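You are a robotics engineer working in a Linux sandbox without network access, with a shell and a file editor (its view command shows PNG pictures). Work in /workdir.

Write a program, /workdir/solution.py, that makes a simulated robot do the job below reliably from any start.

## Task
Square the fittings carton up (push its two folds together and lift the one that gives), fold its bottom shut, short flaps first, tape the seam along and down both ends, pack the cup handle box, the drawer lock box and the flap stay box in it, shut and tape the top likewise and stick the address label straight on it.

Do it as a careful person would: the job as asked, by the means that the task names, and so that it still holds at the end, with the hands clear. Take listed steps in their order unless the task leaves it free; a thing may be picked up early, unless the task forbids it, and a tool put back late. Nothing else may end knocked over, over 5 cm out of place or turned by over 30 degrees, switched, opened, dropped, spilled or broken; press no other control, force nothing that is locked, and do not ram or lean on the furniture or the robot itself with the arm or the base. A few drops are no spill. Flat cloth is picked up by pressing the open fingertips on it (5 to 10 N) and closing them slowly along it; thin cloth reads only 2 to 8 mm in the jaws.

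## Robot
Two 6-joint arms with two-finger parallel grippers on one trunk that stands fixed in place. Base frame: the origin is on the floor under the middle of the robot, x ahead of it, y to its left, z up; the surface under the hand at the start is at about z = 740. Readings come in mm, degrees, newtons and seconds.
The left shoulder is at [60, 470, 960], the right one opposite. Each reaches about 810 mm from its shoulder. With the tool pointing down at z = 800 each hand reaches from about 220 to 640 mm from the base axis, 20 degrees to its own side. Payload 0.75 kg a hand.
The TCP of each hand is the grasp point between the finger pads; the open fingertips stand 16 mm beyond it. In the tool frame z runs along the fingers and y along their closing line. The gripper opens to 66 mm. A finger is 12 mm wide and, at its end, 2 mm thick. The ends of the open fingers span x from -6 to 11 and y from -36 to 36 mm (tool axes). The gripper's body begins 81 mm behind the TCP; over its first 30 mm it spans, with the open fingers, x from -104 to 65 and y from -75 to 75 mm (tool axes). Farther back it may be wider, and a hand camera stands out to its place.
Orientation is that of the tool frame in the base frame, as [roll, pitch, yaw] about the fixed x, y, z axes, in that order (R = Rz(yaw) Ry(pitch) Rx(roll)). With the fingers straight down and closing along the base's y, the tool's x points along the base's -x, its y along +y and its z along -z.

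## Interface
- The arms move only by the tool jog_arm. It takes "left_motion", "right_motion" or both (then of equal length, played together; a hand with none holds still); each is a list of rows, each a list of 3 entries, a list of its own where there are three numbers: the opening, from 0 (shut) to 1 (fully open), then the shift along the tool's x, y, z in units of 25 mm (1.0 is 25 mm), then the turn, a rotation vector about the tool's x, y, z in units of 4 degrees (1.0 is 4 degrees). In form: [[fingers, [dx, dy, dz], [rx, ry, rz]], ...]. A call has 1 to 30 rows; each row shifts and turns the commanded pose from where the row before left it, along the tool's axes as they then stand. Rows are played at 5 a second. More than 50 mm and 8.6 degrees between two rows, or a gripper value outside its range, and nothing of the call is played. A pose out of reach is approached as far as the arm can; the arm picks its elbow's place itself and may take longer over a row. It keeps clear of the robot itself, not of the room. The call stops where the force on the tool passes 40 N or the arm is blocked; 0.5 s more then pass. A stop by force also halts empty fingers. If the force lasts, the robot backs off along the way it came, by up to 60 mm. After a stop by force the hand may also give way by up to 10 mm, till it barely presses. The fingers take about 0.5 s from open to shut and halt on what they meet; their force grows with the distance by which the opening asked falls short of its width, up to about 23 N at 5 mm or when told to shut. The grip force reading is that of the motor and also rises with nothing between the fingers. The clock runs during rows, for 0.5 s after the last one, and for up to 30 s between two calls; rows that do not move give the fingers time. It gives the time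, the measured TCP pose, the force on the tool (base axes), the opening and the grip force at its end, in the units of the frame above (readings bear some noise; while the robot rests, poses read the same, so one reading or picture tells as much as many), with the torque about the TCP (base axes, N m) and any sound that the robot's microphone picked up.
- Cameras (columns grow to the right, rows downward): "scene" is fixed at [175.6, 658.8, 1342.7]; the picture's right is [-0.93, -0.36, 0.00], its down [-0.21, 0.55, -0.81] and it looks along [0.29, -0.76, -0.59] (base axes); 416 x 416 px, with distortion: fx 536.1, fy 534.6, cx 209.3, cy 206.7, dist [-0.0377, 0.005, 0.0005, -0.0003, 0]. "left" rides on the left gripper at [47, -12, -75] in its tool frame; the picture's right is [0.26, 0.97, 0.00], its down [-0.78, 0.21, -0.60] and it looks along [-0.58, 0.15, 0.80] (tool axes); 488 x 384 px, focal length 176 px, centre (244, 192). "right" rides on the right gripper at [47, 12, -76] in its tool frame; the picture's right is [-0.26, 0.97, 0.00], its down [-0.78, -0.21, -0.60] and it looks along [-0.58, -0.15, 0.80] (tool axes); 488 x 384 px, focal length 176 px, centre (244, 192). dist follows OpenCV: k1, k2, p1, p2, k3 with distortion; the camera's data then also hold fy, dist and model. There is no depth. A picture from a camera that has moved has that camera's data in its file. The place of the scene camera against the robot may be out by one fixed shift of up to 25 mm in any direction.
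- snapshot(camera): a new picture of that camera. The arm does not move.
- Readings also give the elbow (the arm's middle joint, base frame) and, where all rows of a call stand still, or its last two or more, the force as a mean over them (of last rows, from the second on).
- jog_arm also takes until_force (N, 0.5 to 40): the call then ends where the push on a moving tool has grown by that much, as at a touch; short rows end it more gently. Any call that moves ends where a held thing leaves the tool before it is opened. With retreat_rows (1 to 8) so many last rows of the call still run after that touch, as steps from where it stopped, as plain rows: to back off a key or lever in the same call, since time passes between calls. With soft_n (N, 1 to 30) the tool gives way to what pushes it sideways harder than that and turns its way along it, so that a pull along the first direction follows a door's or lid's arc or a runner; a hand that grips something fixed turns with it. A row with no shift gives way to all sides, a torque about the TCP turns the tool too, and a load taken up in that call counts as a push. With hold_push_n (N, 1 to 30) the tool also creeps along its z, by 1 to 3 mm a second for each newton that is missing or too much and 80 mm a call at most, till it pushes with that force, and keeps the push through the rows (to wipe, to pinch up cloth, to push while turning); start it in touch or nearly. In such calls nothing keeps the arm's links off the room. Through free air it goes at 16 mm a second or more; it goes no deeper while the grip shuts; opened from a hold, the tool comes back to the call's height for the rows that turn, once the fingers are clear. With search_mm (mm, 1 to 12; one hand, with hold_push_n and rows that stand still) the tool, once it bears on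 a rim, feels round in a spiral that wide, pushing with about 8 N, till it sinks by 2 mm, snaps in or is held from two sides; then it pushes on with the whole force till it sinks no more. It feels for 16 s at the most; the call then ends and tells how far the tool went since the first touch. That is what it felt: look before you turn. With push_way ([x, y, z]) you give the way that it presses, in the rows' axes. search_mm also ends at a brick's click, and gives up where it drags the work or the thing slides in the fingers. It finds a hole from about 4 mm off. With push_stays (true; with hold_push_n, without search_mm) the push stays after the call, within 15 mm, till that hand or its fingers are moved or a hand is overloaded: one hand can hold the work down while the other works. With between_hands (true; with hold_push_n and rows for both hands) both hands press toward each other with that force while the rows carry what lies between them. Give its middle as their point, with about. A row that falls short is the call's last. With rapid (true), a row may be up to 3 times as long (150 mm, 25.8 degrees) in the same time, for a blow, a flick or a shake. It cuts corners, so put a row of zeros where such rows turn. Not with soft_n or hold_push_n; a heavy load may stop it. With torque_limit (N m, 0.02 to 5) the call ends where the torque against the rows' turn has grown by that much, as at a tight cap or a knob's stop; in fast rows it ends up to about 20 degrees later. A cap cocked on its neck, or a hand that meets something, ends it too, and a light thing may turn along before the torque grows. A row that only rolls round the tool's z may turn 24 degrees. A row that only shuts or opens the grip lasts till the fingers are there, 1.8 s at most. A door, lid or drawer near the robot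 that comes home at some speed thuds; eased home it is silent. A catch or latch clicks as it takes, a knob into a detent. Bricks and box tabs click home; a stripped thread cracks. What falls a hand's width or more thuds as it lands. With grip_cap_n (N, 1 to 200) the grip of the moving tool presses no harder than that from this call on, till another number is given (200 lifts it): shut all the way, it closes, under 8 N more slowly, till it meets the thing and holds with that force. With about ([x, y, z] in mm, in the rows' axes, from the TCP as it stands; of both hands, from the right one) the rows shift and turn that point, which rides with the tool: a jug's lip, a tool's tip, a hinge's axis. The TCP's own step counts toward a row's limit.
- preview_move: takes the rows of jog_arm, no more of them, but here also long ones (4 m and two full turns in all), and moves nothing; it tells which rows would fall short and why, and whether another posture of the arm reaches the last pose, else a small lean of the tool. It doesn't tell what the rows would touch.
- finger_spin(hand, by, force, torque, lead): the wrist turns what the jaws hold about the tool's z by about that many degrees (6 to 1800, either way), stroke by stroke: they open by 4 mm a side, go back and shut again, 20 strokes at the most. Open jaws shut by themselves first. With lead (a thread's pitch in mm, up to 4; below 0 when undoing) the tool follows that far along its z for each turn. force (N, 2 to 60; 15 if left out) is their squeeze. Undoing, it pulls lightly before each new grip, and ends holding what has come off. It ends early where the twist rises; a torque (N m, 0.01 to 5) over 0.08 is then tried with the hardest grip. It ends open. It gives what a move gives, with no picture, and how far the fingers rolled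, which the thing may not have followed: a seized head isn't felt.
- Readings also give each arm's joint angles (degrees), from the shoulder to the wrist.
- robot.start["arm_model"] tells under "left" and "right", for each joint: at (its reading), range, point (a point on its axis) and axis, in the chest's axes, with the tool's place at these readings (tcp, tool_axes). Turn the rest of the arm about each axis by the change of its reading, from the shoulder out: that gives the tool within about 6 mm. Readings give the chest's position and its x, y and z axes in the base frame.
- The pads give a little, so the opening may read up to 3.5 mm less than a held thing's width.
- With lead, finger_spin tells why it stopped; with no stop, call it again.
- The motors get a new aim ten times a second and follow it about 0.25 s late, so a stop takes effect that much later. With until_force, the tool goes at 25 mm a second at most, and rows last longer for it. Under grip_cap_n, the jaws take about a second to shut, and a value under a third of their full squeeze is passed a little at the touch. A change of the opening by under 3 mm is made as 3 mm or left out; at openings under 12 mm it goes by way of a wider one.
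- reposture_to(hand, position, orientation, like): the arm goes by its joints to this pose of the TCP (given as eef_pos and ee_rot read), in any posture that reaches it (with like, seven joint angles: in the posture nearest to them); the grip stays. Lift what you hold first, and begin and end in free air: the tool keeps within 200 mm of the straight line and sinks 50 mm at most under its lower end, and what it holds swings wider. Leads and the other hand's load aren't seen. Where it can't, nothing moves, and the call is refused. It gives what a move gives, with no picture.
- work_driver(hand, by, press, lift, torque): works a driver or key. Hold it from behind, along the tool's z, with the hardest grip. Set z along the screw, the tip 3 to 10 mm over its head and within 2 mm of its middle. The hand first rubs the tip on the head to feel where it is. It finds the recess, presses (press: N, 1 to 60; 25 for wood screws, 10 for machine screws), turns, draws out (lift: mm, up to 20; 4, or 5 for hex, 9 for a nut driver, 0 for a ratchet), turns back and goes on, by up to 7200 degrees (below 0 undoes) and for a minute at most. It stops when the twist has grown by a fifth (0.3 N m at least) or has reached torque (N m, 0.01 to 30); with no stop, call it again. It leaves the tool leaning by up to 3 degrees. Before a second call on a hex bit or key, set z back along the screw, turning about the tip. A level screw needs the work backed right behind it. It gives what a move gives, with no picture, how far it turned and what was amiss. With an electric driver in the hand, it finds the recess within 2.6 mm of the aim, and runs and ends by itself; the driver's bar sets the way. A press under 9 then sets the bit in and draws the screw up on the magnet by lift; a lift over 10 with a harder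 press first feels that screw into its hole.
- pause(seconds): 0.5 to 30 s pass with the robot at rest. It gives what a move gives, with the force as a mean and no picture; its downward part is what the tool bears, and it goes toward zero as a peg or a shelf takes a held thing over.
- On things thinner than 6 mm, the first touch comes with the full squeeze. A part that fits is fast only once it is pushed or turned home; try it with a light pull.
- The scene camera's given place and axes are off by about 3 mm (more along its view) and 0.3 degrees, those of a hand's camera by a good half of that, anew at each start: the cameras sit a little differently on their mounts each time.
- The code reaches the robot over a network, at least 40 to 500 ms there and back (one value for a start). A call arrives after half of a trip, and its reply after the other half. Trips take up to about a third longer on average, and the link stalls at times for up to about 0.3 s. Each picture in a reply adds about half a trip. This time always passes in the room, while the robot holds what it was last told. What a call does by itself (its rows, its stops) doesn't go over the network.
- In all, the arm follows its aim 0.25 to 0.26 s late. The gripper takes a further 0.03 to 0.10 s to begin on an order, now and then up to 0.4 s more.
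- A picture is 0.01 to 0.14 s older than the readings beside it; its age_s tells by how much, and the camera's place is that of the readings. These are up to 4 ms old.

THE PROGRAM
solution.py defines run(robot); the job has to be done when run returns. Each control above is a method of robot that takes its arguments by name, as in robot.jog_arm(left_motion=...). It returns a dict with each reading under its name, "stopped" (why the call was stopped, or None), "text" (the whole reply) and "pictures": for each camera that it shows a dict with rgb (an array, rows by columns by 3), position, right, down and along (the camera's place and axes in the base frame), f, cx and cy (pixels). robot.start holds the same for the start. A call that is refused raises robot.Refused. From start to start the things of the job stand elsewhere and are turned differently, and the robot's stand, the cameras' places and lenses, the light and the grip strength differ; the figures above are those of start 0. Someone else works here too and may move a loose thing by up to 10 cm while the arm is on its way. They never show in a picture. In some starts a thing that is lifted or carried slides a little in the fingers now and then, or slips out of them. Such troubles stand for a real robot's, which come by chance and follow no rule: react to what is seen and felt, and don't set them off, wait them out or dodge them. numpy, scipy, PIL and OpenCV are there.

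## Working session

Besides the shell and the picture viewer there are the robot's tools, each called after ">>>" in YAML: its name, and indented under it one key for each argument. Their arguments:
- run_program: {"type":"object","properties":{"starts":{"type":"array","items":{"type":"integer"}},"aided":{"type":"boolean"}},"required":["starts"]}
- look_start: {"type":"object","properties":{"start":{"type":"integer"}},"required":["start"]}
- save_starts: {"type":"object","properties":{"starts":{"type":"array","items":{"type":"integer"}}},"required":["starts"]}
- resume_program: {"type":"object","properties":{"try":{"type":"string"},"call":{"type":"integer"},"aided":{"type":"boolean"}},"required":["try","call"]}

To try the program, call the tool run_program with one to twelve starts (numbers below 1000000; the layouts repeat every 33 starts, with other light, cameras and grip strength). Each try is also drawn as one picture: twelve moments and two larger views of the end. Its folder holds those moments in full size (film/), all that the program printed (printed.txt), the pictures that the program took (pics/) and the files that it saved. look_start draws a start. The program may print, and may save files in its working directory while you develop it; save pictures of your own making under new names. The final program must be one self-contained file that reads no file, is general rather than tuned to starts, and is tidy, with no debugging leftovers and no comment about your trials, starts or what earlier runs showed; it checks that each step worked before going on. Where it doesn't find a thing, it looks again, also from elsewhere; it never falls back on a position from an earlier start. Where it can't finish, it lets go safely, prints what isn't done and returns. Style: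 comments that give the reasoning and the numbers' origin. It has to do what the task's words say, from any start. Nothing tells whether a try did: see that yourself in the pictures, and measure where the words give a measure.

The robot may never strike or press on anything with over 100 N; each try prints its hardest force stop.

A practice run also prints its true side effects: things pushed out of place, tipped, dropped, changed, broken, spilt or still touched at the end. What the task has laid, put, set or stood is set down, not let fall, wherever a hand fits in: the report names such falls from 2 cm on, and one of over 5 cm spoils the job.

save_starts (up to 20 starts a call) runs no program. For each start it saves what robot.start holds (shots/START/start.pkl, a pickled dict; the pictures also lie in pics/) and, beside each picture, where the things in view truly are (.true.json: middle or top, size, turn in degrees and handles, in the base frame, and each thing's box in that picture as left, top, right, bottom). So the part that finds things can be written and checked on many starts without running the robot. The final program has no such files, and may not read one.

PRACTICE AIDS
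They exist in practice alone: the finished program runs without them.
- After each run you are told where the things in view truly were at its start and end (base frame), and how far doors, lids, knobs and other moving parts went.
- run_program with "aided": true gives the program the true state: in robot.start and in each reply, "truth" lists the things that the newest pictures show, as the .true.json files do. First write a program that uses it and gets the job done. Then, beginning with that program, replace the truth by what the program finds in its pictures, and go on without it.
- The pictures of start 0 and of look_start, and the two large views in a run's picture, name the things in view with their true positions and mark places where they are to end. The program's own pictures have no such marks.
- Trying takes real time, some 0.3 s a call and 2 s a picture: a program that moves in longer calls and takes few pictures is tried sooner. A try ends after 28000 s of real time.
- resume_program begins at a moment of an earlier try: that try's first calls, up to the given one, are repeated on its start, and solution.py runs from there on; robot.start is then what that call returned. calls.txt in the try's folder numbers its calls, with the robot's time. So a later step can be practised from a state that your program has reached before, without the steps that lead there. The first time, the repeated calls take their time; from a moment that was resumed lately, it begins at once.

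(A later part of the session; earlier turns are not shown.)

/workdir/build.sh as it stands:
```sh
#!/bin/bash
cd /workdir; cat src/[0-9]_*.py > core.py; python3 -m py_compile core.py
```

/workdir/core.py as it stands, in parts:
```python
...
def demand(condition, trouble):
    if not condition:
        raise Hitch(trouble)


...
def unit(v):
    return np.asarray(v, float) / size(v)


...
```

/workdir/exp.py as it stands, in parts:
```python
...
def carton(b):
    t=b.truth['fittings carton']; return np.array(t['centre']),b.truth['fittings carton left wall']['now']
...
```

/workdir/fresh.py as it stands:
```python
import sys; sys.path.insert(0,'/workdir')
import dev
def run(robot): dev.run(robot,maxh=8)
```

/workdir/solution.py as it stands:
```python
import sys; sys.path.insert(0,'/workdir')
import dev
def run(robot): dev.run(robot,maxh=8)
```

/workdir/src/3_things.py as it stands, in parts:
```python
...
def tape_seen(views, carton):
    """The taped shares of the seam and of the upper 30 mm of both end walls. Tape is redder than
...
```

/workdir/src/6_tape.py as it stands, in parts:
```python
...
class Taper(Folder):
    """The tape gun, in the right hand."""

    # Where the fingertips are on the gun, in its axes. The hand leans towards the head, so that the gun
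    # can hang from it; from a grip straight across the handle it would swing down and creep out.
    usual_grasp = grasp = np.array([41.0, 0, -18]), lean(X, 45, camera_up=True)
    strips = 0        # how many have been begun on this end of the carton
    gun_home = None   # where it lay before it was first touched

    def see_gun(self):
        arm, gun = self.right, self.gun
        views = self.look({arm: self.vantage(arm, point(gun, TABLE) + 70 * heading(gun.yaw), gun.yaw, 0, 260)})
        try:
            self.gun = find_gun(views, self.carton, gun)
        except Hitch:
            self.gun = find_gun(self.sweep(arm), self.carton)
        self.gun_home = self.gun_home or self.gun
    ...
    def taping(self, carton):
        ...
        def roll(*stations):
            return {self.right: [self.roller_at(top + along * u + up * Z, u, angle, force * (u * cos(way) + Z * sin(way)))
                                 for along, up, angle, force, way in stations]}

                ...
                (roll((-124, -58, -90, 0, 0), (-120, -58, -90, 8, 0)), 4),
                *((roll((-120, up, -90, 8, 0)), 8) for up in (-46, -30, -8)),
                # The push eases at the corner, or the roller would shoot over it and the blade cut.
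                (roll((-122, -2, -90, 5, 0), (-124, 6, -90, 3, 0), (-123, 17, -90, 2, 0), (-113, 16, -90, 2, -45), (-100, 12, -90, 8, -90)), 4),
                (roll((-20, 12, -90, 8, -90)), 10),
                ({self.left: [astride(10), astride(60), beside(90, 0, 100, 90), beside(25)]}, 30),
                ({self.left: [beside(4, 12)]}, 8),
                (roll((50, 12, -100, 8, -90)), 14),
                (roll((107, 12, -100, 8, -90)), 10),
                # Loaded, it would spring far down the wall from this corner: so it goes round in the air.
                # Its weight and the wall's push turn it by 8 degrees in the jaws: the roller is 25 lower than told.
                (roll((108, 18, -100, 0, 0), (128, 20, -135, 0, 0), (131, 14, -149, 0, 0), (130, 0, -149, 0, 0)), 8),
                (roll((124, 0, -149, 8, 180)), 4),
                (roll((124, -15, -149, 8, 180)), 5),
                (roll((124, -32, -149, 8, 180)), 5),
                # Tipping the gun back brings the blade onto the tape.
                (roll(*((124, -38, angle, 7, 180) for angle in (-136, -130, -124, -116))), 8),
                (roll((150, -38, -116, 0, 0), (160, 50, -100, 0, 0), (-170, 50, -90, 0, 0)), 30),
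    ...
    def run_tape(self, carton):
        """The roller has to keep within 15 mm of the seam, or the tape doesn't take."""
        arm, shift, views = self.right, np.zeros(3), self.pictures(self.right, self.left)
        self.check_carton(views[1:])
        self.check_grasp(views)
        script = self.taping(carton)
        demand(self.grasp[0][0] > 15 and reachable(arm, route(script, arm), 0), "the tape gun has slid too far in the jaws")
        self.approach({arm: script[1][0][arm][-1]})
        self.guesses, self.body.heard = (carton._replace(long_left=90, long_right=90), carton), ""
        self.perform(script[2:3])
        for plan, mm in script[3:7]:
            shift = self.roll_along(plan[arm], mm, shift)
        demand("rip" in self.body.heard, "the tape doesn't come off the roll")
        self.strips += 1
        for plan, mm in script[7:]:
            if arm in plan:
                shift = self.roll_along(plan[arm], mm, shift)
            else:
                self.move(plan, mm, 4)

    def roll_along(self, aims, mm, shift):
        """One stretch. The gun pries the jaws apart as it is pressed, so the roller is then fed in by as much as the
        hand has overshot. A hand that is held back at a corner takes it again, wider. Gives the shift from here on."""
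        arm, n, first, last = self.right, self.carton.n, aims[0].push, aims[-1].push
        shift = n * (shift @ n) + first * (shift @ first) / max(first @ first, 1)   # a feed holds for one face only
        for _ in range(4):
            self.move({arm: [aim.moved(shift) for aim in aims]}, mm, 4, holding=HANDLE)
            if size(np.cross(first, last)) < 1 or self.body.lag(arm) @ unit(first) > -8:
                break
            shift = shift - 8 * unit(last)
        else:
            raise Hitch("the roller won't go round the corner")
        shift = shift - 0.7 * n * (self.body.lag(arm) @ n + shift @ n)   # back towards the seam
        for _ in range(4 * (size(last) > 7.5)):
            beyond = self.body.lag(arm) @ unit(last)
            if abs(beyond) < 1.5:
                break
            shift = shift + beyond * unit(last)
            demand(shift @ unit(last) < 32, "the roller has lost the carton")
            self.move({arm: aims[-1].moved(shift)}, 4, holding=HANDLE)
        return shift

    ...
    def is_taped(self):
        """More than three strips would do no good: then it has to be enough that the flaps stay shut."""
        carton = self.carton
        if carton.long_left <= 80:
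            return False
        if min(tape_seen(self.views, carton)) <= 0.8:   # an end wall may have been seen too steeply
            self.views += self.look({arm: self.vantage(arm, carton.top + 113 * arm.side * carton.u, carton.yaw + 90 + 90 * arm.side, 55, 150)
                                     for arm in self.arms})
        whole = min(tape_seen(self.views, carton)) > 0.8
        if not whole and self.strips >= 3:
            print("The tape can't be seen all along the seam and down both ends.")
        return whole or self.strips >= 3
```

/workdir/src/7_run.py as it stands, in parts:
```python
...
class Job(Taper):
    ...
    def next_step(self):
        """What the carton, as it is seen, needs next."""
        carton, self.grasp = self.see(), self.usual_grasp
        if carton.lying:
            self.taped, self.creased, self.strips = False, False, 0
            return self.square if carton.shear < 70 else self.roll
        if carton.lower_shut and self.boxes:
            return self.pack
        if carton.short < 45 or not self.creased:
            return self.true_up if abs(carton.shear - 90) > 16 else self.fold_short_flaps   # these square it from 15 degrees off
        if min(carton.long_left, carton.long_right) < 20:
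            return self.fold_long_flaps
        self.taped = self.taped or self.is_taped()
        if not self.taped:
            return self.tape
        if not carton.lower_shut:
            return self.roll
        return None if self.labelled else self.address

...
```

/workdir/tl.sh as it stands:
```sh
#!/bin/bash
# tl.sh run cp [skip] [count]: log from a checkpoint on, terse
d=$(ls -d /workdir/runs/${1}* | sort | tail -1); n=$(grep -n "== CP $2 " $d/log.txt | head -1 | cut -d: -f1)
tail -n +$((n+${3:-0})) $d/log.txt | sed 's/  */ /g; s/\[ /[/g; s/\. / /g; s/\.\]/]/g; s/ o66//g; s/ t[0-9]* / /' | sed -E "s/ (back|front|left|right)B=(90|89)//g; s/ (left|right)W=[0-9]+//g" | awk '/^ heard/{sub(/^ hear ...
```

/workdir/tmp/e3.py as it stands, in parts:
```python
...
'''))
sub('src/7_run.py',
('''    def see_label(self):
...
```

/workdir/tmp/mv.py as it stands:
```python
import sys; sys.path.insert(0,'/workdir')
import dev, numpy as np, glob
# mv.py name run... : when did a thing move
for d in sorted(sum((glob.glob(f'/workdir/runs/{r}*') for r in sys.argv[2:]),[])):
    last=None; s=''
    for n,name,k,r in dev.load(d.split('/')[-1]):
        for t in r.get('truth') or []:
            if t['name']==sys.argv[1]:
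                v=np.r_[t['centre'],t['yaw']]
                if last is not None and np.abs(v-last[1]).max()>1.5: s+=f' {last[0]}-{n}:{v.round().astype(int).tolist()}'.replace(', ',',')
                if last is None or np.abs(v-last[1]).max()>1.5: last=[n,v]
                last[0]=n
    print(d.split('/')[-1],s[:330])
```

```bash
cd /workdir && python3 tmp/rl.py 30 115 110_start185 109_start179 110_start187 | cut -c1-250
```

```text
115190 169 g33 48,10,100rr 104,10,100r 131,-9,147 131,-9,147 125,-14,146r 124,-28,146r 125,-47,145r 134,-45,112S -166,53,87
115191 244 g31 48,10,100rr 106,10,100r 104,10,100 134,-9,147 136,-11,147 125,-17,145r 124,-23,143r 125,-30,141 125,-30,140 125,-42,140 123,-60,141r 138,-47,107S -163,43,88
115191 567 g30 51,9,99r 117,4,98r 125,-8,97 128,-16,96S 128,-16,97 141,-1,144 141,-17,145 123,-21,146r 124,-30,142 126,-36,139r 125,-37,139 124,-38,138 125,-53,137 124,-56,137 124,-71,137S 73,10,102 -4,31,87 17,-37,75 -183,-75,93
115192 186 g24 47,9,99rr 101,9,100r 133,-8,147 133,-9,147 126,-22,143 127,-27,141r 125,-27,141 126,-42,140 125,-43,140 125,-60,140r 142,-49,106S -155,45,85
115192 454 g24 49,9,98rr 104,9,99r 108,9,98 134,-8,146 134,-9,146 125,-23,142 127,-29,140r 126,-28,140 127,-43,139 128,-50,138 128,-51,138 126,-50,138 127,-65,137 128,-69,136 128,-72,136S 152,-48,101 -156,44,84
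115193 252 g34 55,9,100r 55,9,100 122,2,99r 127,-12,98 128,-17,98S 128,-17,98 145,4,142 143,-12,147 126,-15,147 126,-19,145r 127,-22,144 126,-22,144 126,-36,143r 126,-36,143 126,-55,142r 126,-55,142 138,-49,109S -157,48,88
115193 517 g34 52,9,100r 105,9,100r 139,-7,147 139,-8,147 126,-15,146 127,-17,145r 127,-18,144 125,-30,144r 126,-32,144 126,-49,144r 128,-52,143 136,-46,110rrS -157,50,87
115194 191 g34 44,10,101rr 100,10,101r 133,3,148 133,-3,148 123,-10,147r 125,-14,145 124,-15,145 125,-30,144r 125,-31,144 124,-46,144r 133,-43,111S -164,56,88
115194 446 g33 45,9,101rr 99,9,101r 130,1,148 130,-7,148 123,-17,147r 124,-20,145 123,-20,145 124,-32,144r 125,-37,143 124,-51,143r 134,-49,110rrS -157,53,87
115195 159 g28 51,9,100rr 104,9,101r 135,2,147 137,-6,147 125,-14,145 124,-21,142r 124,-22,141 124,-35,141r 123,-51,141r 136,-44,108S -168,50,90
115195 432 g28 50,9,100rr 103,9,101r 138,0,147 135,-6,147 125,-18,146 124,-22,144r 127,-25,142r 125,-36,142 125,-52,142r 136,-47,110rS -161,53,88
115203 278 g30 48,9,100rr 102,9,101r 135,0,147 135,-8,147 127,-17,146 127,-17,144r 126,-22,143 127,-24,142r 127,-37,141 127,-55,142r 136,-48,109S -163,48,87
115203 569 g29 51,9,100r 103,9,101r 135,-1,147 135,-8,147 124,-17,145 127,-25,142 125,-25,142r 125,-39,141 125,-57,141rrS 137,-49,109S -162,46,88
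115217 214 g25 52,9,99rr 106,9,99r 136,-9,147 134,-8,147 125,-15,145 126,-25,141 124,-24,142r 125,-38,141 125,-40,141 124,-58,140r 138,-49,108S -157,50,85
115217 479 g24 47,9,100rr 102,9,100r 135,-9,147 134,-8,147 126,-20,144 126,-26,142r 126,-25,142 127,-41,141 126,-41,141 126,-57,141rrS 138,-49,108S -158,50,85
110185 191 g34 52,9,100rr 118,5,99r 127,-8,97 127,-17,97S 129,-17,97 142,6,142 141,-8,146 125,-10,147r 125,-13,146 124,-14,145 126,-27,144r 124,-45,145r 136,-44,111S -159,57,87
110185 494 g33 48,9,101rr 106,9,100r 135,-12,147 134,-10,148 126,-20,146r 125,-22,145 125,-23,145 125,-37,144r 125,-53,144r 125,-56,144rS 135,-49,111S -159,47,87
109179 218 g30 47,9,100rr 102,9,101r 133,3,147 133,-3,147 125,-4,147r 125,-4,147 126,-27,143r 125,-34,142 125,-36,141 125,-51,141r 136,-46,109S -161,54,88
109179 486 g31 55,9,100rr 121,2,99r 126,-8,98 129,-16,97S 128,-16,98 143,5,141 145,-10,146 125,-13,147 125,-15,145r 125,-16,145 124,-28,145r 125,-30,144 126,-48,144r 135,-48,110S -157,52,87
110187 225 g29 53,9,100rr 105,9,101r 141,1,148 139,-8,148 124,-10,148 126,-17,145 126,-20,144 127,-23,143r 126,-24,143 127,-35,142 126,-53,142r 137,-47,109S -160,52,89
110187 518 g29 56,9,100r 119,4,99r 127,-3,97 127,-11,98 127,-17,97S 127,-17,98 145,9,142 146,-7,146 125,-10,147 125,-12,145 124,-14,145 126,-30,143 126,-35,143 124,-37,143r 124,-36,143 125,-50,142r 137,-44,109rS -161,55,89
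110187 580 g28 51,9,99rr 103,9,100r 133,5,147 132,-1,147 124,-5,147r 125,-17,142 125,-21,141 124,-32,142r 125,-50,142r 135,-43,108S -166,57,88
```

```bash
cd /workdir && cat > tmp/e5.py <<'E'
from tmp.sub import sub
sub('src/6_tape.py',
('''                (roll((107, 12, -100, 8, -90)), 10),
''','''                (roll((106, 12, -100, 7.4, -90)), 10),   # too light to be fed in, for it may be over the edge
'''),
('''    strips = 0        # how many have been begun on this end of the carton
''','''    strips = 0        # how many have been begun on this end of the carton
    unbroken = False  # whether one of them has reached the far wall without the snap of a cut
'''),
('''        self.strips += 1
        for plan, mm in script[7:]:
            if arm in plan:
                shift = self.roll_along(plan[arm], mm, shift)
''','''        self.strips, self.body.heard = self.strips + 1, ""
        for plan, mm in script[7:]:
            if arm in plan:
                shift = self.roll_along(plan[arm], mm, shift)
                self.unbroken |= arm.aim.push @ carton.u < -1 and "snap" not in self.body.heard
'''),
('''            if abs(beyond) < 1.5:
                break
            shift = shift + beyond * unit(last)
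            demand(shift @ unit(last) < 32, "the roller has lost the carton")
''','''            if abs(beyond) < 1.5 or beyond + shift @ unit(last) > 32:
                break
            shift = shift + beyond * unit(last)
'''),
('''        whole = min(tape_seen(self.views, carton)) > 0.8
''','''        whole = self.unbroken and min(tape_seen(self.views, carton)) > 0.8
'''),
('''"The tape can't be seen all along the seam and down both ends."''','''"The tape may not run in one piece along the seam and down both ends."'''))
sub('src/7_run.py',('''self.taped, self.creased, self.strips = False, False, 0''','''self.taped, self.creased, self.unbroken, self.strips = False, False, False, 0'''))
E
python3 -m tmp.e5; W=150 ./tl.sh 115_start191 113 0 40 | grep -v "^#" | head -12; python3 tmp/mv.py "address label" 115; python3 tmp/mv.py "label feeder" 115
```

```text
== CP 113 t191
 find_carton [335.4 -224.6 84.3 4.1 0 0 0 1 0 ] agree 1.00 in[296 -156 818] -97 backW=178
== STEP square
 still_there 0.0 agree 0.91 [-2.3 -13.8 1.4]
== HITCH Hitch('the carton has been moved')
== CP 128 t218
 find_carton [336.1 -224 83.9 4.3 0 0 0 1 0 ] agree 0.99 in[296 -156 818] -97 backW=178
== STEP square
 still_there 1.0 agree 0.99 [-0.9 -6 0 ]
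== CP 142 t236
 find_carton [336.3 -220.6 91.2 4.2 0 0 0 1 0 ] agree 0.99 in[287 -160 818] -90 backW=178
== STEP square
115_start190 
115_start191  683-684:[475,221,821,-110] 684-685:[443,234,821,-110] 685-686:[384,255,914,-110] 686-687:[386,-160,942,-154] 687-688:[386,-160,916,-154] 690-691:[368,-137,860,-154] 698-699:[365,-130,845,-154]
115_start192  529-530:[505,140,818,-90] 530-531:[475,140,820,-90] 531-532:[411,143,914,-90] 532-533:[402,-117,940,-128] 533-534:[400,-116,919,-129] 536-537:[381,-105,860,-128] 545-546:[376,-100,845,-129] 547-548:[378,-100,845,-129]
115_start193  587-588:[468,164,825,-91] 588-589:[435,167,821,-92] 589-590:[371,170,918,-91] 590-591:[405,-118,948,-128] 591-592:[405,-118,926,-128] 594-595:[381,-101,859,-128] 604-605:[377,-97,845,-128]
115_start194  517-518:[624,165,821,-72] 518-519:[598,158,823,-73] 519-520:[532,137,920,-72] 520-521:[401,-121,944,-128] 521-522:[399,-122,923,-129] 524-525:[382,-104,860,-129] 536-537:[378,-100,845,-129] 538-539:[386,-95,845,-132]
115_start195  501-502:[505,140,819,-90] 502-503:[475,141,820,-90] 503-504:[410,140,920,-90] 504-505:[400,-118,945,-130] 505-506:[401,-117,925,-130] 508-509:[377,-98,859,-129] 520-521:[372,-94,846,-129] 522-523:[377,-92,846,-131]
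115_start203  653-654:[453,22,825,-93] 654-655:[420,25,820,-94] 655-656:[357,33,917,-93] 656-657:[394,-161,948,-151] 657-658:[394,-161,928,-151] 660-661:[379,-135,861,-150] 669-670:[378,-134,859,-150] 672-673:[375,-128,845,-150] 674-675:[377,-128,845,-151]
115_start217  550-551:[540,165,818,-118] 551-552:[511,181,819,-118] 552-553:[456,211,915,-118] 553-554:[455,210,949,-118] 554-555:[443,65,971,-135] 555-556:[402,-116,974,-129] 556-557:[401,-114,928,-129] 557-558:[400,-113,911,-129] 560-561:[381,-101,860,-129] 570-571:[376,-96,845,-129]
115_start190 
115_start191 
115_start192 
115_start193 
115_start194 
115_start195 
115_start203 
115_start217 
```

```bash
cd /workdir && ./build.sh && python3 dry2.py 30 2>&1 | tail -3 | cut -c1-200; cp fresh.py solution.py
```

```text
30 ok {'t': 1018, 'calls': 376, 'pics': 121, 'rep': 16} cpu 10
   !! prepare: right hits gun  @[ 375. -584.  748.]
```

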